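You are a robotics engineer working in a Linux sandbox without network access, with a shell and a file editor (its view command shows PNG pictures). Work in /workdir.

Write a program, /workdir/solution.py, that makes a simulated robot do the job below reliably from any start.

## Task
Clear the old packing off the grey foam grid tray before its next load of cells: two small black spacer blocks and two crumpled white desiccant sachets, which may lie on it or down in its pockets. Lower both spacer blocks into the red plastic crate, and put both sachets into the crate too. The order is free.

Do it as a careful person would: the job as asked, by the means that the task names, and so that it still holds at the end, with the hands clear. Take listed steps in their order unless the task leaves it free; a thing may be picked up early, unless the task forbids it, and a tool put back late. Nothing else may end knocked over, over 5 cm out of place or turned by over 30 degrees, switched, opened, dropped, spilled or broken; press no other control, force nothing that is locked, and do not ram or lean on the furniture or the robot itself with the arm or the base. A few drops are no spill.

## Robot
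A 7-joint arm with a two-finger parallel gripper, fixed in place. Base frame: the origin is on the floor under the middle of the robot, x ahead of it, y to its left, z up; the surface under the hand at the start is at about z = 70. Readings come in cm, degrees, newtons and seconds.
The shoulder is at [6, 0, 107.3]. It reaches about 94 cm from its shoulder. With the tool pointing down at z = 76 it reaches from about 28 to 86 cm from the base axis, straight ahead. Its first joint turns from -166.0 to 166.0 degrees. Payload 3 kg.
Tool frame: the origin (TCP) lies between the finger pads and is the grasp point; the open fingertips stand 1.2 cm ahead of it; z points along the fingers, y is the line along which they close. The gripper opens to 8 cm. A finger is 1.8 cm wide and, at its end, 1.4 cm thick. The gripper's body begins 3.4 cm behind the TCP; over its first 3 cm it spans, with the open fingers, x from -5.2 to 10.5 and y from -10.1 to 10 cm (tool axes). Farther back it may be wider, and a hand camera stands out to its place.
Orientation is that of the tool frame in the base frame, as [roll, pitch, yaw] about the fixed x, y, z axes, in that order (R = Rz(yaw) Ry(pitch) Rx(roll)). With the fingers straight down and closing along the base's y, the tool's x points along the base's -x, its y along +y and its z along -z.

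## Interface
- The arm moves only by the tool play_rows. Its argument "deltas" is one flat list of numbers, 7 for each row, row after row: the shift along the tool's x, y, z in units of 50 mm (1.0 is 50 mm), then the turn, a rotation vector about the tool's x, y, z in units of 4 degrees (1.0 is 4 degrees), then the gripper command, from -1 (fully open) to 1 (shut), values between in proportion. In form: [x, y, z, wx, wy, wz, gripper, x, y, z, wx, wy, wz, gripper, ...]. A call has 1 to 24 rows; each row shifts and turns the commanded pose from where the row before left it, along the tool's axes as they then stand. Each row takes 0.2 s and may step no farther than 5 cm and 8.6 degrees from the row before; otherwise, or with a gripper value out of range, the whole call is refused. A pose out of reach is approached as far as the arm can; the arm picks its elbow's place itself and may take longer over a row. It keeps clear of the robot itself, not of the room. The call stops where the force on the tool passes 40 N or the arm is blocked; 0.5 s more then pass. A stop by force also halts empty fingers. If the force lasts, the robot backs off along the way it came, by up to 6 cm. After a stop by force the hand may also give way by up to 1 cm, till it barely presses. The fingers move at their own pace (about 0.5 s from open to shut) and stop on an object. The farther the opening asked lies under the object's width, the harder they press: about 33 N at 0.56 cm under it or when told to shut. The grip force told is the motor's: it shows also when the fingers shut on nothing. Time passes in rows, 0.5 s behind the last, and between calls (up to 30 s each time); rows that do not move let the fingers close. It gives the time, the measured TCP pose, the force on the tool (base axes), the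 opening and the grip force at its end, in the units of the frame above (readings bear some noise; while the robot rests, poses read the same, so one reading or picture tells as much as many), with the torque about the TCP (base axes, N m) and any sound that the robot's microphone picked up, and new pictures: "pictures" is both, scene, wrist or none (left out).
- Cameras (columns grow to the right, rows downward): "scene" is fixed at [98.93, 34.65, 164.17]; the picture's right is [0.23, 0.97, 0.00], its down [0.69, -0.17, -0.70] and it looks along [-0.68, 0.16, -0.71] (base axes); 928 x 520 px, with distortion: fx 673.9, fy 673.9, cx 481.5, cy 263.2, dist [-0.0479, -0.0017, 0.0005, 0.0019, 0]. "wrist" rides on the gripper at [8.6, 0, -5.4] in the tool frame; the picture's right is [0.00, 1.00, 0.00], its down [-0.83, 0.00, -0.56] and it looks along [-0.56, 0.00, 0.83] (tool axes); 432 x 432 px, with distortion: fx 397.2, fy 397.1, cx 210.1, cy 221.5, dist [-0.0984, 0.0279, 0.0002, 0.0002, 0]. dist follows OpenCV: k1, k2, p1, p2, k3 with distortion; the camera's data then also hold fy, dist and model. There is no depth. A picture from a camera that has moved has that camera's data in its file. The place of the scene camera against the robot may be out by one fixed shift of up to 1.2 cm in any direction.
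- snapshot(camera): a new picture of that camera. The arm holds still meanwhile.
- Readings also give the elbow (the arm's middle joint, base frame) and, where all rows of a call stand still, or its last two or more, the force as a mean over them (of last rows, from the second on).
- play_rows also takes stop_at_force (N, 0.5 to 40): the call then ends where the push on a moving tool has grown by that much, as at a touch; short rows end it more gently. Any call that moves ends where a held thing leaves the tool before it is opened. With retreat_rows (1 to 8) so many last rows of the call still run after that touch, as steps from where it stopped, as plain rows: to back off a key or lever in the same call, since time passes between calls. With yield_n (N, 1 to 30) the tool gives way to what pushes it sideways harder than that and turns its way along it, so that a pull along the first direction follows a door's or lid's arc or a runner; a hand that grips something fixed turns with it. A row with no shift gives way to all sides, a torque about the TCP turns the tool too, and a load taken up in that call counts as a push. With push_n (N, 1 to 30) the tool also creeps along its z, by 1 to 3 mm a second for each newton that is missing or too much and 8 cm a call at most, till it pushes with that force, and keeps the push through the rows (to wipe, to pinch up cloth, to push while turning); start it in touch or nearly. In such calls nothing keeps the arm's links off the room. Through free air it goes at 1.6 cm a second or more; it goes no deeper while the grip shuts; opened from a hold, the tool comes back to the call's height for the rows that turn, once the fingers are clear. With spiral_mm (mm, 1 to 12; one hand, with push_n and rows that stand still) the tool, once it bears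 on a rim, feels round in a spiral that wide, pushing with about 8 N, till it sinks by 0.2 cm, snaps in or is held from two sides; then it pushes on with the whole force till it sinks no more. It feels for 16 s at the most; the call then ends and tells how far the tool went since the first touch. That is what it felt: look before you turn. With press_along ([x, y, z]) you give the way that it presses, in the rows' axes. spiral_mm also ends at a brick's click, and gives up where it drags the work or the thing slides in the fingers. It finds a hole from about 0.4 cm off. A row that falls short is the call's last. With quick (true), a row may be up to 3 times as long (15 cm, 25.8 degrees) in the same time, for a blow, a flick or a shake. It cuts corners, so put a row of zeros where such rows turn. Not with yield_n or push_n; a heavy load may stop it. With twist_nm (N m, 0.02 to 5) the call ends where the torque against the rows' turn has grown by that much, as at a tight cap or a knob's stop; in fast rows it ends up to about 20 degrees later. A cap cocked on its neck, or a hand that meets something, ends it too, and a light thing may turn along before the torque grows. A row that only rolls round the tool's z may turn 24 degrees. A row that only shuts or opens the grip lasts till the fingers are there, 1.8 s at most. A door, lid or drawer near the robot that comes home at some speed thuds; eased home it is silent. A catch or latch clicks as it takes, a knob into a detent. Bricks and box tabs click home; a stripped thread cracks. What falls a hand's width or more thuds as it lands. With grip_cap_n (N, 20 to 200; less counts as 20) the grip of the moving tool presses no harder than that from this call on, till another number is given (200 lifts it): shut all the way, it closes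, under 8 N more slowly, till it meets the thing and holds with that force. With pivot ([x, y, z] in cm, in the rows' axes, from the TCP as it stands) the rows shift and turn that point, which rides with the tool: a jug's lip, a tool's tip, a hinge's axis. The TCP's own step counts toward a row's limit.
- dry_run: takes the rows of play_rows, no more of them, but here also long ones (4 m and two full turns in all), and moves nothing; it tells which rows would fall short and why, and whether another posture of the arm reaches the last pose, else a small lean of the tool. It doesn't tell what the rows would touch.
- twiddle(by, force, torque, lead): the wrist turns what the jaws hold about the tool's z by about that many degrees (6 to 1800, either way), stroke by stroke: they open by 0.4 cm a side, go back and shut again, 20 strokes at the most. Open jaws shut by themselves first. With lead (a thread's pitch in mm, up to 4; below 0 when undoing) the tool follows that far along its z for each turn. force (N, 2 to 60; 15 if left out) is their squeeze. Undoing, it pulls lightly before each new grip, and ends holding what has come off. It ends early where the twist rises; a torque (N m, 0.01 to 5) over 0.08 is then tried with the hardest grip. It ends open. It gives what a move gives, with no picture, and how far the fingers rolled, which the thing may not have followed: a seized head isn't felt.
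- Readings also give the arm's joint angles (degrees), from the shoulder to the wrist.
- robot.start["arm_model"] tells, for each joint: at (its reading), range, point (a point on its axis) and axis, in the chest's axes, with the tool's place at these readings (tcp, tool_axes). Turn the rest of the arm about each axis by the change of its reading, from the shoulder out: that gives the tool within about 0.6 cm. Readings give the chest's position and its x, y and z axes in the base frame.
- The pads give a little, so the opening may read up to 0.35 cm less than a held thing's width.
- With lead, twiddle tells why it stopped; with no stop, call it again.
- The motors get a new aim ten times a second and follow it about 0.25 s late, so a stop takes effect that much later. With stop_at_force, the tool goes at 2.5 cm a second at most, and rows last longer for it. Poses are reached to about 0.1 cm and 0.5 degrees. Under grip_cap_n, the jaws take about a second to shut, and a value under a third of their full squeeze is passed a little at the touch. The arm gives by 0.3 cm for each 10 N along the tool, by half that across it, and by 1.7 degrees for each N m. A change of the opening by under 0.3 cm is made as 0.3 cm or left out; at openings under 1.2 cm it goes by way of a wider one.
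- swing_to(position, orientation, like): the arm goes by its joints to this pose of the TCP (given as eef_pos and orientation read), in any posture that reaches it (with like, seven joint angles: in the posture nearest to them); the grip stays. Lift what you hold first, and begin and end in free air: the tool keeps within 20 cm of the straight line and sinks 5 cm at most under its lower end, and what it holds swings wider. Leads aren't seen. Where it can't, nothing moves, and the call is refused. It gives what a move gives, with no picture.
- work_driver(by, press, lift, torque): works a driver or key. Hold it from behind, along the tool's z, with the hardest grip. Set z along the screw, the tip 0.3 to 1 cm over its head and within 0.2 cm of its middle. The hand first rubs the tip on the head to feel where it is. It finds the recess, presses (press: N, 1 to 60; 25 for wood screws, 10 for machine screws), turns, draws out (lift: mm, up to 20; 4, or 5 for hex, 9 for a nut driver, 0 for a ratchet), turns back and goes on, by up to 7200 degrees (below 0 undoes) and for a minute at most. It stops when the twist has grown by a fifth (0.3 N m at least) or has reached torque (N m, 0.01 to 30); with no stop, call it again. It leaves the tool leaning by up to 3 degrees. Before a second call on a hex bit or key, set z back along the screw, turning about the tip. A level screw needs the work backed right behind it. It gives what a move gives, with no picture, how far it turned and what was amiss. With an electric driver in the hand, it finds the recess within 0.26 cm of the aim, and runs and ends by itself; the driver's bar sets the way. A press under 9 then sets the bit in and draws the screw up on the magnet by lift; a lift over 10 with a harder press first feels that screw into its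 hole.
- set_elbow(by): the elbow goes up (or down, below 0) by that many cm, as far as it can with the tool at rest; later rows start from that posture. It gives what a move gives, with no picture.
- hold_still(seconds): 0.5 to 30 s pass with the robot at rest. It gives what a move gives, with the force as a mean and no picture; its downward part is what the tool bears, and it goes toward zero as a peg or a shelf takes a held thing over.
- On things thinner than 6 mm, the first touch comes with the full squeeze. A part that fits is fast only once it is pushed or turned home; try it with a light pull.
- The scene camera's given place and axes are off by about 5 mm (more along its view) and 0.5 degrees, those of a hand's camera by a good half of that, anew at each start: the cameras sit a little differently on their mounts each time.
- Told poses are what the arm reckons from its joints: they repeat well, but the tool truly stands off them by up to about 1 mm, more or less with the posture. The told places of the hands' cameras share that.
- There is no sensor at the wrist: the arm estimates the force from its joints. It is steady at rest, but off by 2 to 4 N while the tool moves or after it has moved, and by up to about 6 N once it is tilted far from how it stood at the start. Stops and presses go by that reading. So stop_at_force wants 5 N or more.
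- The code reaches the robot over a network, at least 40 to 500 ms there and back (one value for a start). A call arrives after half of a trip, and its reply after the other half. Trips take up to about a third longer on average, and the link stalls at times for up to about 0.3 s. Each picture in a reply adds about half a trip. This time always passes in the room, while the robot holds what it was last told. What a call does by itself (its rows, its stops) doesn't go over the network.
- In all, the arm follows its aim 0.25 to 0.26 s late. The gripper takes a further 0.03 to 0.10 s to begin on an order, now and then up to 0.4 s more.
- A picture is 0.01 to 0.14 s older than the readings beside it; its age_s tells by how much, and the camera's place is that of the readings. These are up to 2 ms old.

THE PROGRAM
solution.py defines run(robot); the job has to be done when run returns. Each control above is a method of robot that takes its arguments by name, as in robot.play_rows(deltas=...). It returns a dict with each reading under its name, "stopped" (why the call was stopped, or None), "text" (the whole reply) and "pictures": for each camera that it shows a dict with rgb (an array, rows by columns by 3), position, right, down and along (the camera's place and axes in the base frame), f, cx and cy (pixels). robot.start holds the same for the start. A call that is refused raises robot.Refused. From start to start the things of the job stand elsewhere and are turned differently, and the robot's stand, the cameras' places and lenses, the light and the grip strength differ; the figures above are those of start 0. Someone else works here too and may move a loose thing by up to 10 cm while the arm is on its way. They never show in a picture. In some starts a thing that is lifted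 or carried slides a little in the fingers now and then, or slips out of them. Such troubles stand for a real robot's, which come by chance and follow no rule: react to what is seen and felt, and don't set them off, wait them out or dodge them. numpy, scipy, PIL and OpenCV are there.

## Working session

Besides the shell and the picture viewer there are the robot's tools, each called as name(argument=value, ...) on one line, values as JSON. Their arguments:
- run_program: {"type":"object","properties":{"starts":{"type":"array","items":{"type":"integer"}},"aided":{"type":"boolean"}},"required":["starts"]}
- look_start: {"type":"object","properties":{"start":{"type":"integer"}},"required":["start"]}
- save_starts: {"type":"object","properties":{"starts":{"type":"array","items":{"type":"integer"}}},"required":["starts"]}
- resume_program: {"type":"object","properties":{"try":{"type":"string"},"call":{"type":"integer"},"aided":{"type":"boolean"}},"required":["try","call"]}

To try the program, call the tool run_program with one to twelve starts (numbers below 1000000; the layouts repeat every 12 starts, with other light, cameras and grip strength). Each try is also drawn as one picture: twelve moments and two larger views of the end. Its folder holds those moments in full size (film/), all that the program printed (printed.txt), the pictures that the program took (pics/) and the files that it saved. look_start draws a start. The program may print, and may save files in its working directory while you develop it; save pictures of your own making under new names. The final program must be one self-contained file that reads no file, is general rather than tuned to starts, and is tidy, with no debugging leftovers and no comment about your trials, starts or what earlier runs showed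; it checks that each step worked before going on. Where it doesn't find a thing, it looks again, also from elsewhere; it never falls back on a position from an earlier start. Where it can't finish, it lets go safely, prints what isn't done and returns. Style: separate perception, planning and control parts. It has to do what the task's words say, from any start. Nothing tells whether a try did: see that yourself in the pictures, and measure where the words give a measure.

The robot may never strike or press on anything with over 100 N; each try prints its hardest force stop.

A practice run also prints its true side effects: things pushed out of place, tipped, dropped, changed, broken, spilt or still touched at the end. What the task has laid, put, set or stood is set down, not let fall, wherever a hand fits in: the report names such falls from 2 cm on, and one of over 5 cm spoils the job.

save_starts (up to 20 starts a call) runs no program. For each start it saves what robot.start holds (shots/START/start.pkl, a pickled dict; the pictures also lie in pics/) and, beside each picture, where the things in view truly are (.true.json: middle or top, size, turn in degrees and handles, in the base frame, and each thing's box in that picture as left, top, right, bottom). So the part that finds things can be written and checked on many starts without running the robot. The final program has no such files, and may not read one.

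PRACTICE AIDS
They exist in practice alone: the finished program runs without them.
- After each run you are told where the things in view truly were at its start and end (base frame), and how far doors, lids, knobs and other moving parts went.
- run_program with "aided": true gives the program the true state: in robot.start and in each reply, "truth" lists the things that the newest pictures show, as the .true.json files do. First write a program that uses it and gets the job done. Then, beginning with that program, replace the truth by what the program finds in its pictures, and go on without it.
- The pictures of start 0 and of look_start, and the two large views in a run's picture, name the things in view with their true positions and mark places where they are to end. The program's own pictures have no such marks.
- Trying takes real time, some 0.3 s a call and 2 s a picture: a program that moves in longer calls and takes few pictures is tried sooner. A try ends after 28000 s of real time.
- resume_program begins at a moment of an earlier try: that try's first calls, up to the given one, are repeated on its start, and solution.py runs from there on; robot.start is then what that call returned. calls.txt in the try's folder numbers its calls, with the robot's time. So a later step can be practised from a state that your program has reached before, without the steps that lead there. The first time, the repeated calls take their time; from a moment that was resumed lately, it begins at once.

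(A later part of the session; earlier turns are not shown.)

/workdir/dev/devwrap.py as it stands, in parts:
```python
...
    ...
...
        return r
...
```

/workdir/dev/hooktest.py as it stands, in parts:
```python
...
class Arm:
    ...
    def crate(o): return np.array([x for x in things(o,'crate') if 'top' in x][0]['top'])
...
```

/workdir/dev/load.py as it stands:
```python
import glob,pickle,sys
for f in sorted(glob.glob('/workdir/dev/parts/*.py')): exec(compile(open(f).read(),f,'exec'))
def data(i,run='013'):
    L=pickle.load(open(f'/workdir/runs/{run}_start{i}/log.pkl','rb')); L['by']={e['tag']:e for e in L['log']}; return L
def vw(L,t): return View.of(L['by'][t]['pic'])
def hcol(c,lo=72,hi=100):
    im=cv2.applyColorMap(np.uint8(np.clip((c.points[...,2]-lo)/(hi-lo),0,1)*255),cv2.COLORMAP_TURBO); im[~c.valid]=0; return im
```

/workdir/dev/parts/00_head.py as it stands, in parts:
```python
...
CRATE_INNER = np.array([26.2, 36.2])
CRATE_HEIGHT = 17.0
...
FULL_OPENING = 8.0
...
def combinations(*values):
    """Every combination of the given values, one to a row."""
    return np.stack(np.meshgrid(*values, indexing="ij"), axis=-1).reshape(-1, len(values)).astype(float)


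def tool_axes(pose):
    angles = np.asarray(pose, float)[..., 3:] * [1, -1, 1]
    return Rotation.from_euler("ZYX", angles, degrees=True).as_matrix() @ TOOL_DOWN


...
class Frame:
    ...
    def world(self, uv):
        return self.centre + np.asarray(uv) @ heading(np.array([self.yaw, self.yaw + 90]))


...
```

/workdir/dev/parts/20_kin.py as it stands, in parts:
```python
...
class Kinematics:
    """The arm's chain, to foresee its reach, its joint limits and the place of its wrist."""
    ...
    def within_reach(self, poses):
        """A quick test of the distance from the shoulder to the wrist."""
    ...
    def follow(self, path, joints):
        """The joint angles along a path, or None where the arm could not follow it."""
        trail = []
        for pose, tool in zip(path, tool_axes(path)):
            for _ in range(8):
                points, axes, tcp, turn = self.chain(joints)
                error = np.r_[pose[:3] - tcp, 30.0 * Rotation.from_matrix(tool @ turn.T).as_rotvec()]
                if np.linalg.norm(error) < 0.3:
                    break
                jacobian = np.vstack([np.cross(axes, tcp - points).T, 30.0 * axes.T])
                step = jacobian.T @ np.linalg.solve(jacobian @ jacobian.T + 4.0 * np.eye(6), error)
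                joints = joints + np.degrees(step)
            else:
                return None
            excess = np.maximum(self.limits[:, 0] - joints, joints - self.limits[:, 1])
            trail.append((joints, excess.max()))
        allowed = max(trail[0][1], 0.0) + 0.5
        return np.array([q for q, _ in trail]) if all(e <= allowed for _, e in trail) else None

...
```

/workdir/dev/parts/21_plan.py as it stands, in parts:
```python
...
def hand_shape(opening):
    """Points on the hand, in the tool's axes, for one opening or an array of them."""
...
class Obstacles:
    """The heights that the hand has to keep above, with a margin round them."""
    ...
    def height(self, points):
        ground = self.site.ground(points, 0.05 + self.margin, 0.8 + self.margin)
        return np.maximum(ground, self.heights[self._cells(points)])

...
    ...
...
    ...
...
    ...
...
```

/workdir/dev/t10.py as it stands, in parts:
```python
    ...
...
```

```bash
    span, face = (np.take(block.size, index.astype(int)) for index in (axis, 1 - axis))
    slope = np.tan(np.radians(np.abs(skew)))
    needed = span * np.hypot(1, slope) + 2 * FINGER_HALF_WIDTH * slope + 2 * np.abs(shift)
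    openings = np.minimum(needed + slack, FULL_OPENING)
    spare = (openings - needed) / 2
    square = block.yaw + 90 * (1 - axis) + flip
    places = block.centre + slide[:, None] * heading(square) + shift[:, None] * heading(square + skew + 90)
    poses = np.column_stack([at_height(places, 0.0), square + skew, lean, 0 * lean])
    poses[:, 2] = np.maximum(obstacles.lowest(poses, hand_shape(openings)) + 0.15, block.top - 2.8)
    overlap = block.top - poses[:, 2] + FINGER_TIP
    costs = (4 * np.maximum(2.3 - overlap, 0) + np.abs(skew) / 6 + 1.2 * np.abs(slide) + np.abs(lean) / 6
             + 3 * np.maximum(0.8 - spare, 0) + np.abs(shift))
    fit = (overlap > 1.15) & (spare > 0.2) & (np.abs(slide) + span / 2 * slope < face / 2 - 0.2)
    return poses[fit], openings[fit], costs[fit]


def sachet_grasps(sachet, obstacles):
    """Poses that take a sachet low down across its middle, their openings and their costs."""
    poses, costs = [], []
    for turn, slide in combinations(range(0, 360, 15), (-2.4, -1.2, 0, 1.2, 2.4)):
        frame = Frame(sachet.centre, sachet.yaw + turn)
        along, across = frame.local(sachet.points).T
        between = (np.abs(along - slide) < 1.5) & (sachet.points[:, 2] > sachet.top - 6.5)
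        if between.sum() > 20:
            low, high = np.percentile(across[between], (1, 99))
            for lean in (-15, 0, 15):
                poses.append([*frame.world([slide, (low + high) / 2]), 0.0, frame.yaw, lean, 0.0])
                costs.append(2 * max(high - low - 7.0, 0) + abs(wrap(turn, 180)) / 15 + abs(slide) + abs(lean) / 8)
    poses = np.reshape(poses, (-1, 6))
    poses[:, 2] = np.maximum(obstacles.lowest(poses, hand_shape(FULL_OPENING)) + 0.2, sachet.top - 4.4)
    depth = sachet.top - poses[:, 2]
    fit = depth > 0.0
    return poses[fit], np.full(fit.sum(), FULL_OPENING), (np.array(costs) + 1.5 * (4.4 - depth))[fit]


class Planner:
    """Chooses poses to look, grasp, rake and set down, and the ways to them, from where the arm stands."""

    def __init__(self, site, kinematics, arm):
        self.site, self.kinematics, self.arm = site, kinematics, arm

    def _route(self, goal, shape, around):
        """Waypoints up and round the shoulder to above a goal, or None where the arm could not get there."""
        pose, axis = self.arm.pose, self.kinematics.shoulder[:2]
        count = 2 + int(distance(pose, goal) / 4 + abs(goal[3] - pose[3]) / 15)
        arc = np.linspace(pose, goal, count)
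        first, last = bearing(pose[:2] - axis), bearing(goal[:2] - axis)
        radii = np.linspace(distance(pose, axis), distance(goal, axis), count)
        arc[:, :2] = axis + radii[:, None] * heading(first + np.linspace(0, wrap(last - first), count))
        arc[:, 2] = np.maximum(arc[:, 2], around.lowest(arc, shape).max() + 1.8)
        path = subdivide([pose, *arc, goal], 6.0, 20.0)
        trail = self.kinematics.follow(path, self.arm.joints) if self.kinematics.within_reach(arc[-1]) else None
        if trail is None:
            return None
        directions = np.vstack([[0, 0, -1.0], *[at_height(r * heading(np.arange(0, 360, 30)), -np.sqrt(1 - r * r))
                                                for r in (0.5, 0.8, 1.0)]])
        for joints in trail[len(trail) // 2:]:
            centres, sizes = self.kinematics.wrist_balls(joints)
            points = centres[:, None] + sizes[:, None, None] * directions
            if np.any(points[..., 2] < Obstacles.height(self.close, points) + 0.3):
                return None
        return [arc[0], *arc, arc[-1]]

    def _cheapest(self, poses, costs, openings=FULL_OPENING, load=np.zeros((0, 3))):
        """The plan for the cheapest of the poses that the arm can get to, or None."""
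        poses = self.kinematics.unwind(poses, self.arm.pose, self.arm.joints)
        costs = costs + np.abs(poses[:, 3] - self.arm.pose[3]) / 180
        openings = np.broadcast_to(openings, len(poses))
        order = np.argsort(costs)
        around, self.close = Obstacles(self.site, self.site.things, 2.0), Obstacles(self.site, self.site.things)
        shape = np.vstack([hand_shape(FULL_OPENING), load])
        for k in order[self.kinematics.within_reach(poses[order])][:300]:
            route = self._route(poses[k], shape, around)
            if route is not None:
                return Plan(route, poses[k], float(openings[k]))
        return None

    def view(self, target, range_, azimuth=None, slant=10.0, base=0.0):
        """A plan to look at a target; the goal is the left end of a stereo base."""
        turns, slants = combinations(range(-180, 180, 15), range(0, 50, 5)).T
        azimuths = turns + (self.arm.pose[3] if azimuth is None else azimuth)
        sight = at_height(heading(azimuths) * np.sin(np.radians(slants))[:, None], -np.cos(np.radians(slants)))
        eyes = target - range_ * sight
        angles = np.column_stack([azimuths, slants - CAMERA_SLANT, 0 * slants])
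        left, right = (pose_with(CAMERA_PLACE + [0, side * base / 2, 0], eyes, angles) for side in (1, -1))
        around = Obstacles(self.site, self.site.things, 3.0)
        fit = self.site.in_sight(eyes, target[None]) & self.kinematics.within_reach(right)
        for poses in (left, right):
            fit &= around.lowest(poses, hand_shape(FULL_OPENING)) + 2.5 < poses[:, 2]
        costs = (np.abs(slants - slant) / 8 + (azimuth is not None) * np.abs(turns) / 45
                 + 0.3 * np.maximum(38 - distance(left, self.kinematics.shoulder), 0))
        return self._cheapest(left[fit], costs[fit]) if fit.any() else None

    def grasp(self, thing, tried):
        """A plan to grasp a thing, if possible otherwise than in the poses already tried."""
        others = [other for other in self.site.things if other is not thing]
        sample = block_grasps if thing.kind == "block" else sachet_grasps
        roomy, tight = (sample(thing, Obstacles(self.site, others, margin)) for margin in (0.25, 0.0))
        poses, openings = (np.concatenate([roomy[k], tight[k]]) for k in (0, 1))
        costs = np.r_[roomy[2], tight[2] + 0.8]
        if len(poses) == 0:
            return None
        costs += np.abs(wrap(poses[:, 3] - bearing(thing.centre - self.site.crate.centre))) / 120
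        for pose in tried:
            costs += 2.5 * np.exp(-(wrap(poses[:, 3] - pose[3]) / 25) ** 2 - (distance(poses, pose) / 1.5) ** 2)
        return self._cheapest(poses, costs, openings)

    def rake(self, block):
        """A plan to set the shut fingers on a block's edge at its pocket's end, and the stroke that draws it in."""
        tray = self.site.tray
        offsets, middle = tray.pocket_offset(block.points), tray.pocket_offset(block.centre)
        if block.top > tray.top or abs(middle[1]) < 1.0:
            return None, None
        side, depth = np.sign(middle[1]), tray.top - block.top
        along = side * (middle[1] + (tray.local(block.points) - tray.local(block.centre))[:, 1])
        gap = POCKET[1] / 2 - along.max()
        lean = np.clip(np.arctan2(gap - 0.47, depth), *np.radians([3, 18]))
        setback = max(depth * np.tan(lean) + 0.25, gap - 0.35)
        edge = [np.clip(offsets[along > along.max() - 0.5, 0].mean(), -1.5, 1.5), side * (POCKET[1] / 2 - setback)]
        place = at_height(tray.world(tray.local(block.centre) - middle + edge), block.top)
        pose = pose_with([-FINGER_HALF_WIDTH, 0, FINGER_TIP], place, [tray.yaw + 90 * side, -np.degrees(lean), 0])
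        stroke = np.r_[-heading(pose[3]) * np.clip(abs(middle[1]) - 0.5, 2.0, 4.0), 0, 0, 0, 0]
        others = Obstacles(self.site, [other for other in self.site.things if other is not block])
        if others.lowest(np.array([pose, pose + stroke]), HAND_BODY).max() > pose[2] - 0.3:
            return None, None
        return self._cheapest(pose[None], np.zeros(1), 0.0), stroke

    def set_down(self, kind, shape, tried):
        """A plan to stand a carried shape on free floor in the crate, leaving room for what follows."""
        crate, block = self.site.crate, kind == "block"
        u, v, turn, lean = combinations(np.arange(-8, 8.1, 1), np.arange(-12, 12.1, 1.2), range(0, 360, 90),
                                        (-10, -5, 0, 5, 10) if block else (-24, -16, -8, 0, 8, 16, 24)).T
        poses = np.column_stack([at_height(crate.world(np.c_[u, v]), crate.rim + 4.0), crate.yaw + turn, lean, 0 * lean])
        poses = poses[self.kinematics.within_reach(poses)]
        hand, empty = hand_shape(FULL_OPENING), Obstacles(self.site, [])
        poses = poses[(empty.lowest(poses, hand) < crate.floor + 2.2) & (empty.lowest(poses, shape) < crate.floor + 12.5)]
        if len(poses) == 0:
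            return None
        stored = self.site.stored("block") + self.site.stored("sachet")
        filled = Obstacles(self.site, stored, 0.2)
        on_floor, resting = empty.lowest(poses, shape), filled.lowest(poses, shape)
        poses[:, 2] = resting
        pressed = np.maximum(filled.lowest(poses, hand) - resting + (0.5 if block else 2.0), 0)
        apart = np.min([distance(poses, thing.centre) for thing in stored] + [np.full(len(poses), 14.0)], axis=0)
        costs = ((resting - on_floor) * (8.0 if block else 1.5) + pressed * (8.0 if block else 1.0)
                 + np.abs(poses[:, 4]) * (0.5 if block else 0.12) - 0.2 * distance(poses, crate.centre) - 0.2 * apart)
        for pose in tried:
            costs += 6.0 * np.exp(-(distance(poses, pose) / 4.0) ** 2)
        return self._cheapest(poses, costs, load=shape)


E
cat > dev/parts/31_job.py <<'E'


class Setback(Exception):
    """A step did not work; the job goes on from what the next pictures show."""


@dataclass(frozen=True, eq=False)
class Load:
    """What the hand holds: its kind, its shape in the tool's axes and the fingers' width on it."""
    kind: str
    shape: np.ndarray
    width: float


class Job:
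    """Finds the packing, brings it to the crate piece by piece and checks every step."""

    MOST_STEPS = 60
    MOST_TRIES = 7

    def __init__(self, robot):
        self.start = robot.start
        self.arm = Arm(robot)
        self.site = Site()
        self.kinematics = Kinematics(robot.start)
        self.planner = Planner(self.site, self.kinematics, self.arm)
        self.mount_error = np.zeros(6)
        self.scene_crate = None
        self.load = None
        self.done = dict.fromkeys(WANTED, 0)
        self.tries = []
        self.refused_places = []
        self.search_centre = self.kinematics.shoulder

    # ---- moving and looking

    def go(self, *waypoints, **options):
        if not self.arm.move(*waypoints, **options):
            raise Setback(f"a move was stopped: {self.arm.stopped}")

    def wrist_view(self):
        return View.of(self.arm.picture()).remounted(self.mount_error)

    def aim(self, target, range_, **wishes):
        plan = self.planner.view(target, range_, **wishes) or self.planner.view(target, range_ + 10, **wishes)
        if plan is not None:
            self.go(*plan.route, plan.goal)
        return plan is not None

    def scan(self, target, range_, **wishes):
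        """The cloud from two pictures of a target, or None where the camera cannot get there."""
        base = 1.5 + range_ / 10
        if not self.aim(target, range_, base=base, **wishes):
            return None
        left = self.wrist_view()
        self.go(self.arm.pose + np.r_[base * tool_axes(self.arm.pose)[:, 1], 0, 0, 0])
        right = self.wrist_view()
        return stereo(left, right) if distance(left.position, right.position) > base / 2 else None

    def examine(self, target, range_, radius, least_score, **wishes):
        cloud = self.scan(target, range_, **wishes)
        if cloud is not None:
            self.site.take_in(cloud, target, radius, least_score)
        return cloud is not None

    # ---- getting to know the place

    def get_bearings(self):
        """Find the tray and the crate, and learn how the hand camera sits on its mount."""
        site, level, axis = self.site, TABLE_HEIGHT + TRAY_THICKNESS, self.kinematics.shoulder[:2]
        scene = View.of(self.start["pictures"]["scene"])
        site.crate = fit_crate([scene], level, in_hand=False)
        toward = (self.arm.pose[:2] if site.crate is None else site.crate.centre) - axis
        for turn in (0, -25, 25, -50, 50, -75, 75):
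            target = at_height(axis + np.clip(np.linalg.norm(toward) - 30, 40, 60) * heading(bearing(toward) + turn), level)
            cloud = self.scan(target, 44.0, azimuth=bearing(toward) + turn)
            if cloud is not None:
                scene = View.of(self.arm.picture("scene")) if site.crate is None else scene
                site.crate = site.crate or fit_crate([scene], level, in_hand=False) or fit_crate(cloud.views, level)
                site.tray = find_tray(cloud) if site.crate else None
                if site.tray is not None:
                    break
        else:
            raise Setback("the tray and the crate were not found")
        site.take_in(cloud, target, 20.0, 0.55)
        self.calibrate_camera(cloud, target)
        views = [view.remounted(self.mount_error) for view in cloud.views]
        self.measure_crate(views)
        self.scene_crate = fit_crate([scene], site.tray.top, site.crate, in_hand=False)
        site.take_in(stereo(*views), target, 20.0, 0.55)

    def calibrate_camera(self, cloud, target):
        tray, views = self.site.tray, []
        for turn, slant, range_ in ((0, 5, 27), (-80, 25, 28), (0, 40, 30), (80, 30, 28)):
            if self.aim(target, range_, azimuth=bearing(target - self.kinematics.shoulder) + turn, slant=slant):
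                views.append(self.wrist_view())
        found = calibrate(views + list(cloud.views), tray, target)
        if found is not None:
            self.mount_error, self.site.tray = found[0], replace(tray, top=found[1])

    def measure_crate(self, views=()):
        """Fit the crate to pictures of its two nearest corners."""
        crate, views = self.site.crate, list(views)
        corners = crate.world(combinations((-0.3, 0.3), (-0.3, 0.3)) * CRATE_OUTER)
        for corner in corners[np.argsort(distance(corners, self.kinematics.shoulder))[:2]]:
            if self.aim(at_height(corner, crate.rim + 0.1), 36.0, slant=20.0):
                views.append(self.wrist_view())
        self.site.crate = fit_crate(views, self.site.tray.top, crate) or crate

    def crate_has_moved(self):
        view = View.of(self.arm.picture("scene"))
        outline = red_outline(view)
        if self.scene_crate is None or outline is None or len(outline) == 0:
            return False
        beyond = self.scene_crate.outside(view.on_level(outline, self.scene_crate.rim), view.position)
        if np.mean(beyond > 1.5) < 0.12:
            return False
        self.site.crate = self.scene_crate = fit_crate([view], self.site.tray.top, in_hand=False) or self.site.crate
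        return True

    def search(self):
        """Look at one more part of the tray; False when there is none left."""
        target = self.site.next_place(self.search_centre, self.kinematics.shoulder)
        if target is not None and not self.examine(target, 42.0, 21.0, 0.55):
            self.site.searched |= distance(self.site.spots, target) < 10.0
        return target is not None

    def search_near(self, place):
        self.search_centre = place
        self.site.forget_search(place, 35.0)

    def look_in_crate(self, place):
        crate = self.site.crate
        target = at_height(crate.world(np.clip(crate.local(place), [-4, -5], [4, 5])), crate.floor)
        self.examine(target, 40.0, 22.0, 0.6, slant=5.0)

    def arrived_in_crate(self, kind, place):
        """Look whether the crate holds something of this kind that it did not hold before."""
        before = KDTree(np.vstack([np.zeros((1, 2)), *[thing.points[:, :2] for thing in self.site.stored(kind)]]))
        for target in (place, self.site.crate.centre):
            self.look_in_crate(target)
            for thing in self.site.stored(kind):
                new = thing.points[before.query(thing.points[:, :2])[0] > 1.5]
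                if len(np.unique(np.round(new[:, :2]), axis=0)) > 15:
                    return True
        return False

    # ---- picking up

    def tries_on(self, thing):
        return [pose for centre, pose in self.tries if distance(centre, thing.centre) < 1.2]

    def choose(self):
        """The next thing to fetch: blocks first, and whatever gave trouble last."""
        waiting = [thing for thing in self.site.loose() if len(self.tries_on(thing)) < self.MOST_TRIES]
        return min(waiting, default=None, key=lambda thing: (
            len(self.tries_on(thing)) // 2, thing.kind != "block", distance(thing.centre, self.arm.pose)))

    def inspect(self, thing):
        """The thing as a close look shows it now."""
        wish = self.site.tray.yaw + 90 * (thing.kind == "sachet" or len(self.tries_on(thing)) % 2)
        wish = self.arm.pose[3] + wrap(wish - self.arm.pose[3], 180)
        if not self.examine(at_height(thing.centre, thing.top - 2.0), 26.0, 11.0, 0.58, azimuth=wish, slant=12.0):
            self.tries.append((thing.centre, None))
            raise Setback(f"no close look at a {thing.kind}")
        near = [other for other in self.site.loose() if other.kind == thing.kind and distance(other.centre, thing.centre) < 11.0]
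        if not near:
            self.tries.append((thing.centre, None))
            self.search_near(thing.centre)
            raise Setback(f"a {thing.kind} is not where it was seen")
        return min(near, key=lambda other: distance(other.centre, thing.centre))

    def pick_up(self, thing):
        thing = self.inspect(thing)
        tried = [pose for pose in self.tries_on(thing) if pose is not None]
        plan = self.planner.grasp(thing, tried)
        if thing.kind == "block" and (plan is None or len(tried) >= 2) and self.rake(thing):
            return
        if plan is None:
            self.tries += [(thing.centre, None)] * 2
            raise Setback(f"no room to grasp a {thing.kind}")
        self.tries.append((thing.centre, plan.goal))
        hover = max(thing.top, self.site.tray.top) + FINGER_TIP + 0.9 - plan.goal[2]
        self.go(*plan.route)
        self.go(plan.goal + UP * hover, step=2.0)
        if not tried and not thing.still_shown(self.wrist_view(), self.site.tray):
            raise Setback(f"a {thing.kind} was moved")
        if plan.opening < FULL_OPENING:
            self.arm.set_opening(plan.opening)
        block = thing.kind == "block"
        self.arm.move(plan.goal, step=0.3 if block else 0.5, stop_at_force=7 if block else 12)
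        if not self.arm.is_at(plan.goal, 0.45 if block else 1.5):
            raise Setback(f"the fingers did not get round a {thing.kind}")
        if not self.arm.set_opening(0.0, ramp=2 if block else 10):
            self.arm.set_opening(0.0)
        if not (np.abs(np.array(thing.size[:2]) - self.arm.width).min() < 0.5 if block else self.arm.width > 1.0):
            raise Setback(f"the fingers shut to {self.arm.width} cm on a {thing.kind}")
        self.load = Load(thing.kind, carried_shape(thing, self.arm.pose), self.arm.width)
        self.site.things.remove(thing)
        self.refused_places = []

    def rake(self, block):
        """Draw a block away from its pocket's end, where no finger fits behind it."""
        plan, stroke = self.planner.rake(block)
        if plan is None:
            return False
        self.tries.append((block.centre, None))
        self.go(*plan.route)
        self.arm.set_opening(0.0)
        self.go(plan.goal + UP * (self.site.tray.top - block.top + 1.0), step=2.0)
        self.go(plan.goal + UP * 0.6, step=0.4, stop_at_force=7)
        self.arm.move(plan.goal - UP * 0.8, step=0.08, stop_at_force=5)
        self.arm.move(self.arm.pose - UP * 0.22, step=0.05)
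        self.arm.move(self.arm.pose + stroke, step=1.5)
        self.withdraw()
        return True

    # ---- setting down

    def carry(self, *waypoints, **options):
        """Move with the load; False where the motion was stopped with the load still held."""
        arrived = self.arm.move(*waypoints, **options)
        if not arrived and "left the tool" in self.arm.stopped:
            self.arm.set_opening(0.0)
        if self.arm.width < (self.load.width - 0.7 if self.load.kind == "block" else 0.4):
            kind, place, self.load = self.load.kind, self.arm.pose[:2], None
            self.withdraw()
            self.account_for(kind, place, self.site.crate.covers(place, 8.0))
            raise Setback(f"a {kind} slipped out of the fingers")
        return arrived

    def account_for(self, kind, place, maybe_in_crate):
        if maybe_in_crate and self.arrived_in_crate(kind, place):
            self.done[kind] += 1
        else:
            self.search_near(place)

    def set_down(self):
        kind, crate = self.load.kind, self.site.crate
        plan = self.planner.set_down(kind, self.load.shape, self.refused_places)
        if plan is None:
            self.put_back()
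            raise Setback(f"no place in the crate can be reached with a {kind}")
        if not self.carry(*plan.route):
            raise Setback(f"a carry was stopped: {self.arm.stopped}")
        if self.crate_has_moved():
            self.measure_crate()
            self.look_in_crate(self.site.crate.centre)
            raise Setback("the crate was moved")
        bottom = plan.goal + UP * (crate.floor + FINGER_TIP + 0.3 - plan.goal[2])
        if self.carry(plan.goal + UP * 1.5, step=1.5):
            self.carry(bottom, step=0.2, stop_at_force=6)
        if self.arm.pose[2] > plan.goal[2] + 1.6:
            self.refused_places.append(plan.goal)
            raise Setback(f"a {kind} was held up above the crate's floor")
        self.load = None
        self.withdraw()
        self.account_for(kind, plan.goal[:2], True)

    def put_back(self):
        """Stand the load on whatever is under it and let go."""
        floor = self.site.tray.top - POCKET_DEPTH + FINGER_TIP
        self.arm.move(self.arm.pose + UP * (floor - self.arm.pose[2]), step=0.3, stop_at_force=6)
        self.load = None
        self.withdraw()

    def withdraw(self):
        """Rise straight up until the hand is free, with open fingers unless they hold a load."""
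        if self.load is None and self.arm.width > 0.4:
            self.arm.set_opening(max(self.arm.opening, min(self.arm.width + 1.5, FULL_OPENING)), ramp=3)
        shape = hand_shape(FULL_OPENING) if self.load is None else np.vstack([hand_shape(FULL_OPENING), self.load.shape])
        free = Obstacles(self.site, self.site.things, 2.0).lowest(self.arm.pose[None], shape)[0] + 2.0
        if self.site.crate is not None and self.site.crate.covers(self.arm.pose):
            free = max(free, self.site.crate.rim + 3.0)
        if free > self.arm.pose[2]:
            self.arm.move(self.arm.pose + UP * (free - self.arm.pose[2]), step=2.5)
        if self.load is None and self.arm.opening < FULL_OPENING:
            self.arm.set_opening(FULL_OPENING)

    # ---- the whole job

    def missing(self):
        return {kind: count - self.done[kind] for kind, count in WANTED.items() if self.done[kind] < count}

    def step(self):
        """Do the next thing that is needed; False when there is nothing left to do."""
        if self.site.tray is None:
            self.get_bearings()
        elif self.load is not None:
            self.set_down()
        else:
            loose = [thing.kind for thing in self.site.loose()]
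            if any(loose.count(kind) < count for kind, count in self.missing().items()) and self.search():
                return True
            thing = self.choose()
            if thing is None:
                return False
            self.pick_up(thing)
        return True

    def clear_tray(self, refused):
        for _ in range(self.MOST_STEPS):
            try:
                if not self.step():
                    break
            except (Setback, refused) as setback:
                print(f"Setback: {setback}")
                self.withdraw()
        if self.load is not None:
            self.put_back()
        for kind, count in self.missing().items():
            print(f"Not done: {count} {kind}(s) not seen in the crate.")
        if not self.missing():
            print("Done: both spacer blocks and both sachets are in the crate.")


def run(robot):
    Job(robot).clear_tray(robot.Refused)
E
cat > dev/devwrap.py <<'E'


# ---- development wrapper (not part of the final program)
import pickle as _pk, time as _tm, traceback as _tb
_run = run
class _Proxy:
    def __init__(s, robot):
        s.r, s.start, s.Refused, s.log = robot, robot.start, robot.Refused, []
    def __getattr__(s, name):
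        def call(**k):
            o = getattr(s.r, name)(**k)
            c = dict(o)
            if o.get('pictures'):
                c['pictures'] = {n: {a: b for a, b in p.items() if a != 'rgb'} for n, p in o['pictures'].items()}
            s.log.append((name, k, c))
            if name != 'snapshot':
                opt = {a: b for a, b in k.items() if a != 'deltas'}
                _T.append(f"   {len(s.log)} t{o['t']:.1f} n{len(k.get('deltas', []))//7} {opt or ''} {o['eef_pos']} {np.round(reading_to_pose(o, 0)[3:5])} w{o['grip_width']} F{o['contact_force']} {(o['stopped'] or '')[:70]}")
            return o
        return call
_T = []
def _fmt(x):
    if isinstance(x, Block): return f"Block({np.round(x.centre,1)},{x.yaw:.0f},{x.size},{x.base:.1f},{x.score:.2f})"
    if isinstance(x, Sachet): return f"Sachet({np.round(x.centre,1)},{x.yaw:.0f},top {x.top:.1f})"
    if isinstance(x, Plan): return f"Plan({np.round(x.goal,1)},{x.opening:.1f},z {x.route[0][2]:.1f})"
    if isinstance(x, (list, tuple)): return '[' + ','.join(_fmt(y) for y in x[:6]) + ']'
    if isinstance(x, np.ndarray): return str(np.round(x, 1)) if x.size < 8 else '..'
    if isinstance(x, float): return f"{x:.2f}"
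    return str(x) if isinstance(x, (int, str, bool, np.bool_)) or x is None else '.'
def _trace(cls, name, after=None):
    f = getattr(cls, name)
    def g(self, *a, **k):
        if cls is Job: _T.append(f"> {name}({','.join(_fmt(x) for x in a)})")
        try: r = f(self, *a, **k)
        except Setback as e:
            _T.append(f"! {name}: {e}"); raise
        if after or cls is not Job or r is not None: _T.append(f"< {name} = {_fmt(r)} {after(self) if after else ''}")
        return r
    setattr(cls, name, g)
for _n in ('pick_up', 'set_down', 'rake', 'search', 'arrived_in_crate', 'crate_has_moved', 'put_back'): _trace(Job, _n)
_trace(Job, 'calibrate_camera', lambda j: f"{np.round(j.mount_error,2)} top {j.site.tray.top:.2f}")
_trace(Job, 'measure_crate', lambda j: f"{np.round(j.site.crate.centre,1)} {j.site.crate.yaw:.1f}")
_trace(Site, 'take_in', lambda s: _fmt(s.things) + f" clutter {len(s.clutter)}")
for _n in ('grasp', 'set_down', 'rake'): _trace(Planner, _n)
_trace(Sachet, 'print_match'); _trace(Block, 'still_shown')
def run(robot):
    p = _Proxy(robot)
    try: _run(p)
    except Exception: _T.append(_tb.format_exc()); print(_tb.format_exc()[-400:])
    finally:
        open('trace.txt', 'w').write('\n'.join(_T) + '\n')
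        _pk.dump(dict(start=robot.start, log=p.log), open('log.pkl', 'wb'))
E
cat > dev/build.sh <<'E'
#!/bin/bash
cd /workdir; cat dev/parts/*.py > solution.py; [ "$1" = final ] || cat dev/devwrap.py >> solution.py; python -m py_compile solution.py && wc -l solution.py
E
chmod +x dev/build.sh; dev/build.sh
cat > dev/t10.py <<'E'
exec(open('/workdir/dev/load.py').read())
import json,time,types
np.set_printoptions(precision=1,suppress=True,linewidth=200)
for i in range(12):
    st=pickle.load(open(f'shots/{i}/start.pkl','rb')); T=json.load(open(f'shots/{i}/pics/000_scene.true.json'))['things']
    B=[t for t in T if 'block' in t['name']]; S=[t for t in T if 'sachet' in t['name']]; C=[t for t in T if 'top' in t][0]
    yaw=B[0]['yaw']; v=heading(yaw+90); B.sort(key=lambda t:t['centre'][:2]@v); S.sort(key=lambda t:t['centre'][:2]@v)
    site=Site(); site.tray=Tray(np.array(B[0]['centre'][:2]),yaw,80.1); site.crate=Crate(np.array(C['top'][:2]),yaw,80.1)
    def sach(c,yaw,top):
        g=combinations(np.arange(-5.5,5.6,.2),np.arange(-3.7,3.8,.2)); g=g[np.abs(g[:,0])/5.7+np.abs(g[:,1])/5.5<1.02]
        return Sachet(np.array(c),yaw,at_height(Frame(np.array(c),yaw).world(g),top-1.4*np.abs(g[:,1])),None)
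    site.things=[Block(np.array(t['centre'][:2]),yaw,BLOCK,74.4) for t in B]+[sach(t['centre'][:2],yaw+90,t['foot_top_z'][1]-.5) for t in S]
    K=Kinematics(st); arm=types.SimpleNamespace(pose=reading_to_pose(st,0),joints=np.array(st['joint angles'])); P=Planner(site,K,arm)
    def goto(p):
        tr=K.follow(subdivide([arm.pose,*p.route,p.goal],6,20),arm.joints); arm.pose,arm.joints=p.goal.copy(),tr[-1]
    out=[]; tm=0
    for th in list(site.things):
        p=P.view(at_height(th.centre,th.top-2),26,azimuth=yaw,slant=12,base=4); goto(p)
        t0=time.time(); g=P.grasp(th,[]); tm=max(tm,time.time()-t0); goto(g); site.things.remove(th); sh=carried_shape(th,g.goal)
        t0=time.time(); d=P.set_down(th.kind,sh,[]); tm=max(tm,time.time()-t0)
        if d is None: out.append('NONE'); continue
        goto(d); turn=d.goal[3]-g.goal[3]
        out.append(f"{th.kind[0]} z{g.goal[2]:.1f} az{wrap(g.goal[3]-yaw):.0f}>{site.crate.local(d.goal)}z{d.goal[2]:.1f} t{turn:.0f} l{d.goal[4]:.0f}|")
        site.things.append(replace(th,centre=d.goal[:2],yaw=th.yaw+turn,base=81.3) if th.kind=='block' else sach(d.goal[:2],th.yaw+turn,th.top+3.4))
        arm.pose[2]=101
        p=P.view(at_height(site.crate.centre,81.3),40,slant=5,base=5.5); goto(p)
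    print(i,' '.join(out),round(tm,1))
E
python dev/t10.py
```

```text
1389 solution.py
0 b z76.8 az0>[-6. -6.]z83.8 t180 l-5| b z76.8 az-180>[-6.  -1.2]z86.5 t0 l-5| s z81.5 az-90>[ 1. -6.]z90.0 t270 l-24| s z82.9 az90>[-5.   3.6]z92.2 t90 l-16| 0.5
1 b z76.8 az0>[ 6. -6.]z83.6 t0 l0| b z76.8 az-180>[-6.  6.]z83.6 t-0 l0| s z81.5 az-90>[ -1.  -10.8]z88.4 t-0 l0| s z82.9 az90>[ 1.  10.8]z88.4 t0 l0| 0.9
2 b z76.8 az0>[ -1.  -10.8]z83.6 t-90 l0| NONE s z81.5 az-90>[-6.  6.]z88.4 t270 l0| s z82.9 az90>[-6.  -3.6]z88.4 t90 l0| 2.6
3 b z76.8 az0>[-6. -6.]z83.6 t180 l0| b z76.8 az-180>[-6.  6.]z83.8 t-0 l-5| s z81.5 az-90>[ 3. -6.]z90.0 t90 l24| s z82.9 az90>[-0.  6.]z89.9 t90 l-24| 0.4
4 b z76.8 az0>[ -1.  -10.8]z83.6 t-90 l0| b z76.8 az-180>[-6.  6.]z83.6 t0 l0| s z81.5 az-90>[-6.  -3.6]z88.4 t270 l0| s z82.9 az90>[4.  1.2]z89.6 t-90 l16| 0.5
5 b z76.8 az0>[ 6. -6.]z83.6 t0 l0| b z76.8 az-180>[-6.  6.]z83.6 t0 l0| s z81.5 az-90>[ -1.  -10.8]z88.4 t-0 l0| s z82.9 az90>[5. 6.]z88.4 t-90 l0| 0.8Traceback (most recent call last):
  File "/workdir/dev/t10.py", line 19, in <module>
    t0=time.time(); g=P.grasp(th,[]); tm=max(tm,time.time()-t0); goto(g); site.things.remove(th); sh=carried_shape(th,g.goal)
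                                                                 ~~~~^^^
  File "/workdir/dev/t10.py", line 15, in goto
    tr=K.follow(subdivide([arm.pose,*p.route,p.goal],6,20),arm.joints); arm.pose,arm.joints=p.goal.copy(),tr[-1]
                                     ^^^^^^^
AttributeError: 'NoneType' object has no attribute 'route'
```

```bash
cd /workdir; wc -l dev/parts/*; cat > dev/t11.py <<'E'
src=open('/workdir/dev/t10.py').read()
src=src.replace("for i in range(12):","""
_f=Kinematics.follow; WHY=[]
def f2(self,path,joints):
    r=_f(self,path,joints)
    if r is None:
        old=self.limits; self.limits=old+[-999,999]; q=_f(self,path,joints); self.limits=old
        if q is None: WHY.append('ik')
        else:
            e=np.maximum(old[:,0]-q,q-old[:,1]); WHY.append(f'j{e.max(0).argmax()+1}:{e.max():.0f}')
    else: WHY.append('ok')
    return r
Kinematics.follow=f2
for i in (0,2,6):""")
src=src.replace("t0=time.time(); g=P.grasp(th,[]); tm=max(tm,time.time()-t0); goto(g)","WHY.clear(); g=P.grasp(th,[]); print(i,'grasp',arm.joints,WHY[:12],len(WHY),g and g.goal)\n        if g is None: continue\n        goto(g)")
src=src.replace("t0=time.time(); d=P.set_down(th.kind,sh,[]); tm=max(tm,time.time()-t0)","WHY.clear(); d=P.set_down(th.kind,sh,[]); print(i,'down',arm.joints,WHY[:12],len(WHY),d and d.goal)")
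exec(src)
E
python dev/t11.py | cut -c1-260; python -c "
import pickle;print(pickle.load(open('/workdir/shots/0/start.pkl','rb'))['arm_model']['range'])"
```

```text
  109 dev/parts/00_head.py
  105 dev/parts/10_view.py
  117 dev/parts/11_tray.py
   79 dev/parts/12_crate.py
  183 dev/parts/13_things.py
   82 dev/parts/14_site.py
   77 dev/parts/20_kin.py
  221 dev/parts/21_plan.py
   46 dev/parts/30_arm.py
  318 dev/parts/31_job.py
 1337 total
0 grasp [ 36.3  22.9  -0.7 107.4  -3.8  73.8  -7.6] ['ok'] 1 [48.5 31.2 76.8 45.   0.   0. ]
0 down [ 35.5  29.7   0.6 130.1  -1.   20.2  -7.9] ['ok'] 1 [ 47.4  66.5  83.8 225.   -5.   -0. ]
0 grasp [69.3 34.3  4.  89.4  9.  78.3 24.5] ['ok'] 1 [ 19.4  61.1  76.8 225.    0.    0. ]
0 down [  51.9   44.8   26.   106.7  -31.9   35.8 -127.2] ['ok'] 1 [ 44.   69.9  86.5 225.   -5.   -0. ]
0 grasp [ 50.    5.4   1.2 118.4   2.5  80.5   5.4] ['ok'] 1 [ 32.7  37.9  81.5 -45.    0.    0. ]
0 down [ 56.5  15.8  -1.5 144.3   1.2  20.   99. ] ['ok'] 1 [ 52.3  71.5  90.  225.  -24.   -0. ]
0 grasp [85.3 35.4  6.4 71.9 -3.3 92.5  1.7] ['ok'] 1 [  4.3  65.9  82.9 135.    0.    0. ]
0 down [ 80.1  38.3  12.3 101.8 -11.7  41.2 -36.3] ['ok'] 1 [ 41.3  74.   92.2 225.  -16.   -0. ]
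0 b z76.8 az0>[-6. -6.]z83.8 t180 l-5| b z76.8 az-180>[-6.  -1.2]z86.5 t0 l-5| s z81.5 az-90>[ 1. -6.]z90.0 t270 l-24| s z82.9 az90>[-5.   3.6]z92.2 t90 l-16| 0
2 grasp [ 18.8  23.1   0.6 107.4 -11.   72.1 -20.1] ['ok'] 1 [56.7 15.9 76.8 45.   0.   0. ]
2 down [ 14.2  30.2   2.8 129.3  -4.   20.7 -24.8] ['ok'] 1 [ 62.5  51.3  83.6 -45.    0.    0. ]
2 grasp [ 35.8  18.5  25.8 116.8  -1.   69.8  17.5] ['ok'] 1 [ 27.3  45.4  76.8 225.    0.    0. ]
2 down [  23.6   35.1   35.4  131.6  -48.    26.6 -126.5] ['j2:18', 'j2:20', 'j2:18', 'j2:21', 'j2:18', 'j2:19', 'j2:23', 'j2:17', 'j2:25', 'j2:21', 'j2:19', 'j2:27'] 298 None
2 grasp [  2.5  -2.   30.1 127.4  -4.3  78.2 -11. ] ['ok'] 1 [ 40.9  22.5  81.5 -45.    0.    0. ]
2 down [  2.1  12.6  26.7 152.3 -19.1  17.3  91.5] ['ok'] 1 [ 47.1  59.6  88.4 225.    0.    0. ]
2 grasp [ 44.    9.6  32.9 113.3   7.8  79.6  29.8] ['ok'] 1 [ 12.6  50.5  82.9 135.    0.    0. ]
2 down [ 45.7  23.3  34.1 134.2 -27.3  29.  -33.2] ['ok'] 1 [ 53.9  52.8  88.4 225.    0.    0. ]
2 b z76.8 az0>[ -1.  -10.8]z83.6 t-90 l0| NONE s z81.5 az-90>[-6.  6.]z88.4 t270 l0| s z82.9 az90>[-6.  -3.6]z88.4 t90 l0| 0
6 grasp [ 63.9  15.7 -54.4 128.6  -1.8  61.9 -35.6] ['ok'] 1 [50.1  5.3 76.8 45.   0.   0. ]
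6 down [ 40.8  26.4 -26.3 143.   41.9  17.2 -68.7] ['ok'] 1 [57.5 49.  83.6 45.   0.   0. ]
6 grasp [102.6  -2.  -41.6 142.1   5.9  62.9  12.5] ['ok'] 1 [ 21.   35.2  76.8 225.    0.    0. ]
6 down [  99.5   20.8  -22.4  153.2   46.8   10.7 -192.8] ['ok'] 1 [ 40.5  49.   83.6 225.    0.    0. ]
6 grasp [ 126.    67.3 -110.4  144.1   38.5   93.3  -64.6] ['ok'] 1 [ 34.3  11.9  81.5 -45.  -15.    0. ]
6 down [119.8  74.1 -83.7 160.5  91.8  87.9   5.1] ['ok'] 1 [ 55.1  41.5  89.4 -45.    0.    0. ]
6 grasp [ 156.2   62.8 -101.3  120.9   53.9  118.8  -12.7] ['j1:29', 'j1:27', 'j1:29', 'j1:29', 'j1:30', 'j1:27', 'j1:30', 'j1:29', 'j1:27', 'j1:27', 'j1:29', 'j1:27'] 298 None
6 b z76.8 az0>[ 6. -6.]z83.6 t0 l0| b z76.8 az-180>[-6.  6.]z83.6 t-0 l0| s z81.5 az-90>[-1.  -9.6]z89.4 t0 l0| 0
[[-164.0, 164.0], [-99.0, 99.0], [-164.0, 164.0], [6.0, 174.0], [-164.0, 164.0], [-33.0, 179.0], [-209.0, 119.0]]
```

```bash
cd /workdir; python - <<'E'
p='dev/parts/20_kin.py'; s=open(p).read()
s=s.replace('''        for pose, tool in zip(path, tool_axes(path)):
            for _ in range(8):
''','''        for pose, tool in zip(path, tool_axes(path)):
            joints = joints - np.clip(joints[2] * np.eye(7)[2], -3.0, 3.0)
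            for _ in range(8):
''')
open(p,'w').write(s)
p='dev/parts/21_plan.py'; s=open(p).read()
s=s.replace("def _route(self, goal, shape, around):","def _route(self, goal, shape, around, close):")
s=s.replace("Obstacles.height(self.close, points)","close.height(points)")
s=s.replace("around, self.close =","around, close =").replace("self._route(poses[k], shape, around)","self._route(poses[k], shape, around, close)")
a=s.index("        u, v, turn, lean = combinations(np.arange(-8, 8.1, 1)"); b=s.index("        if len(poses) == 0:\n            return None\n        stored")
s=s[:a]+'''        hand, empty, poses = hand_shape(FULL_OPENING), Obstacles(self.site, []), []
        for turn, lean in combinations(range(0, 360, 90), np.linspace(-1, 1, 9) * (16 if block else 32)):
            axes = tool_axes([0, 0, 0, turn, lean, 0])
            points = np.vstack([hand, shape]) @ axes.T
            inside = points[points[:, 2] - (shape @ axes[2]).min() < CRATE_HEIGHT + (0 if block else 3), :2]
            low, high = 0.9 - CRATE_INNER / 2 - inside.min(axis=0), CRATE_INNER / 2 - 0.9 - inside.max(axis=0)
            if np.all(low < high):
                places = crate.world(combinations(np.linspace(low[0], high[0], 9), np.linspace(low[1], high[1], 13)))
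                poses += [[*place, crate.rim + 4.0, crate.yaw + turn, lean, 0.0] for place in places]
        poses = np.reshape(poses, (-1, 6))
        poses = poses[self.kinematics.within_reach(poses)]
'''+s[b:]
open(p,'w').write(s)
E
python dev/t10.py; dev/build.sh
```

```text
0 b z76.8 az0>[-5.4 -5.8]z83.8 t180 l-4| b z76.8 az-180>[-5.4 -4.7]z86.5 t0 l-4| s z81.5 az-90>[-3.1  5.8]z90.0 t270 l-24| s z82.9 az90>[ 1.  -5.8]z89.8 t90 l-24| 0.5
1 b z76.8 az0>[ 6.  -5.8]z83.6 t0 l0| b z76.8 az-180>[-6.   5.8]z83.6 t0 l0| s z81.5 az-90>[ -1.5 -10.2]z88.4 t-0 l0| s z82.9 az90>[ 1.5 10.5]z88.4 t0 l0| 0.5
2 b z76.8 az0>[-1.5 10.5]z83.6 t90 l0| b z76.8 az-180>[-6.  -5.8]z83.6 t0 l0| s z81.5 az-90>[-5.7  3.5]z88.4 t270 l0| s z82.9 az90>[ 2.1 -5.8]z89.1 t-90 l8| 0.5
3 b z76.8 az0>[-6.  -5.8]z83.6 t180 l0| b z76.8 az-180>[-5.4  4.7]z83.8 t0 l-4| s z81.5 az-90>[ 3.2 -5.8]z90.0 t90 l24| s z82.9 az90>[-0.   5.8]z89.9 t90 l-24| 0.5
4 b z76.8 az0>[ -1.5 -10.5]z83.6 t-90 l0| b z76.8 az-180>[-6.   5.8]z83.6 t-0 l0| s z81.5 az-90>[-5.7 -3.5]z88.4 t270 l0| s z82.9 az90>[2.9 5.8]z89.6 t-90 l16| 0.5
5 b z76.8 az0>[6.  5.8]z83.6 t-0 l0| b z76.8 az-180>[-6.  -5.8]z83.6 t0 l0| s z81.5 az-90>[  1.5 -10.2]z88.4 t0 l0| s z82.9 az90>[-1.5 10.2]z88.4 t0 l0| 0.5
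6 b z76.8 az0>[6.  5.8]z83.6 t-0 l0| b z76.8 az-180>[-6.  -5.8]z83.6 t0 l0| s z81.5 az-90>[ 1.5 -8.7]z89.4 t0 l0| s z82.9 az90>[-1.5 10.5]z88.4 t0 l0| 0.5
7 b z76.8 az0>[-6.   5.8]z83.6 t180 l0| b z76.8 az-180>[-6.  -5.8]z83.6 t-0 l0| s z81.5 az-90>[2.1 5.8]z90.0 t90 l24| s z82.9 az90>[ 2.3 -5.8]z90.0 t-90 l24| 0.4
8 b z76.8 az0>[6.  5.8]z83.6 t-0 l0| b z76.8 az-180>[-6.  -5.8]z83.6 t-0 l0| s z81.5 az-90>[  1.5 -10.2]z88.4 t-0 l0| s z82.9 az90>[-1.5 10.5]z88.4 t0 l0| 0.4
9 b z76.8 az0>[-6.  -5.8]z83.6 t180 l0| b z76.8 az-180>[-4.9  5.8]z84.0 t-0 l-8| s z81.5 az-90>[ 2.1 -5.8]z90.0 t90 l24| s z82.9 az90>[2.3 5.8]z90.2 t90 l-32| 0.5
10 b z76.8 az0>[ -1.5 -10.5]z83.6 t-90 l0| b z76.8 az-180>[-6.   5.8]z83.6 t-0 l0| s z81.5 az-90>[3.8 5.8]z88.4 t90 l0| s z82.9 az90>[-5.9 -3.5]z88.4 t90 l0| 0.4
11 b z76.8 az0>[ 6.  -5.8]z83.6 t-0 l0| b z76.8 az-180>[-6.   5.8]z83.6 t-0 l0| s z81.5 az-90>[ -1.5 -10.5]z88.4 t0 l0| s z82.9 az90>[ 1.5 10.2]z88.4 t0 l0| 0.4
1395 solution.py
```

```bash
cd /workdir; sed -i 's/low, high = 0.9 - CRATE_INNER \/ 2 - inside.min(axis=0), CRATE_INNER \/ 2 - 0.9 - inside.max(axis=0)/low, high = 1.05 - CRATE_INNER \/ 2 - inside.min(axis=0), CRATE_INNER \/ 2 - 1.05 - inside.max(axis=0)/' dev/parts/21_plan.py; python dev/t10.py | grep -E '^(0|3|7|9) '; dev/build.sh
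```

```text
0 b z76.8 az0>[-6.8 -6.8]z83.6 t180 l0| b z76.8 az-180>[-5.2  3.4]z84.1 t0 l-12| s z81.5 az-90>[ 2.7 -6.8]z89.9 t90 l32| s z82.9 az90>[-0.1  4.6]z89.9 t90 l-32| 0.5
3 b z76.8 az0>[-6.8 -6.8]z83.6 t180 l0| b z76.8 az-180>[-6.8  4.6]z83.6 t0 l0| s z81.5 az-90>[ 3.2 -6.8]z90.0 t90 l24| s z82.9 az90>[-1.   6.8]z89.9 t90 l-24| 0.5
7 b z76.8 az0>[-6.8 -6.8]z83.6 t180 l0| b z76.8 az-180>[-6.8  6.8]z83.6 t0 l0| s z81.5 az-90>[2.2 6.8]z90.0 t90 l24| s z82.9 az90>[-1.  -6.8]z89.5 t90 l-16| 0.4
9 b z76.8 az0>[-6.8 -6.8]z83.6 t180 l0| b z76.8 az-180>[-6.3  5.7]z83.8 t0 l-4| s z81.5 az-90>[ 2.5 -6.9]z90.0 t90 l24| s z82.9 az90>[-1.   5.7]z90.0 t90 l-24| 0.5
1395 solution.py
```

run_program(starts=[4,9], aided=true)

```text
start 4: the program ran to its end; ended at 399 s after 171 calls; force stops 0; side effects: sachet was dropped, not set down; sachet was dropped, not set down; desiccant sachet was let fall 13 cm into its place; desiccant sachet was let fall 15 cm into its place; picture: runs/014_start4/film.png
truly, at the start (base frame, cm): spacer block middle [22.5, 50.1, 75.7], turned 45.0 degrees; reject crate top [50.9, 64.3, 81.3], turned 135.0 degrees; spacer block middle [52.0, 20.6, 75.7], turned 45.0 degrees; desiccant sachet middle [36.2, 27.3, 82.2], turned 45.0 degrees; desiccant sachet middle [7.9, 55.3, 82.9], turned 45.0 degrees
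truly, at the end (base frame, cm): spacer block middle [50.1, 53.7, 82.6], turned 45.0 degrees; reject crate top [50.8, 64.5, 81.3], turned 135.0 degrees; spacer block middle [41.4, 64.4, 82.6], turned 45.0 degrees; desiccant sachet middle [59.4, 54.9, 85.6], turned -124.0 degrees; desiccant sachet middle [57.1, 64.5, 84.0], turned 122.0 degrees; reject crate middle [50.8, 64.5, 88.6], turned 135.0 degrees
Not done: 2 sachet(s) not seen in the crate.

start 9: the program ran to its end; ended at 237 s after 105 calls; force stops 0; side effects: desiccant sachet was let fall 3 cm into its place; picture: runs/014_start9/film.png
truly, at the start (base frame, cm): spacer block middle [24.2, 55.5, 75.7], turned 45.0 degrees; reject crate top [52.5, 69.8, 81.3], turned 135.0 degrees; spacer block middle [53.6, 26.1, 75.7], turned 45.0 degrees; desiccant sachet middle [37.8, 32.7, 82.2], turned 45.0 degrees; desiccant sachet middle [9.5, 60.7, 82.9], turned 45.0 degrees
truly, at the end (base frame, cm): spacer block middle [52.3, 60.0, 82.6], turned 45.0 degrees; reject crate top [52.4, 69.9, 81.3], turned 135.0 degrees; spacer block middle [44.0, 69.6, 82.6], turned 44.0 degrees; desiccant sachet middle [56.9, 65.3, 85.6], turned 133.0 degrees; desiccant sachet middle [51.9, 78.9, 86.2], turned -35.0 degrees; reject crate middle [52.4, 69.9, 88.6], turned 135.0 degrees; foam grid tray middle [55.0, 86.5, 75.0], turned 45.0 degrees
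Done: both spacer blocks and both sachets are in the crate.
```

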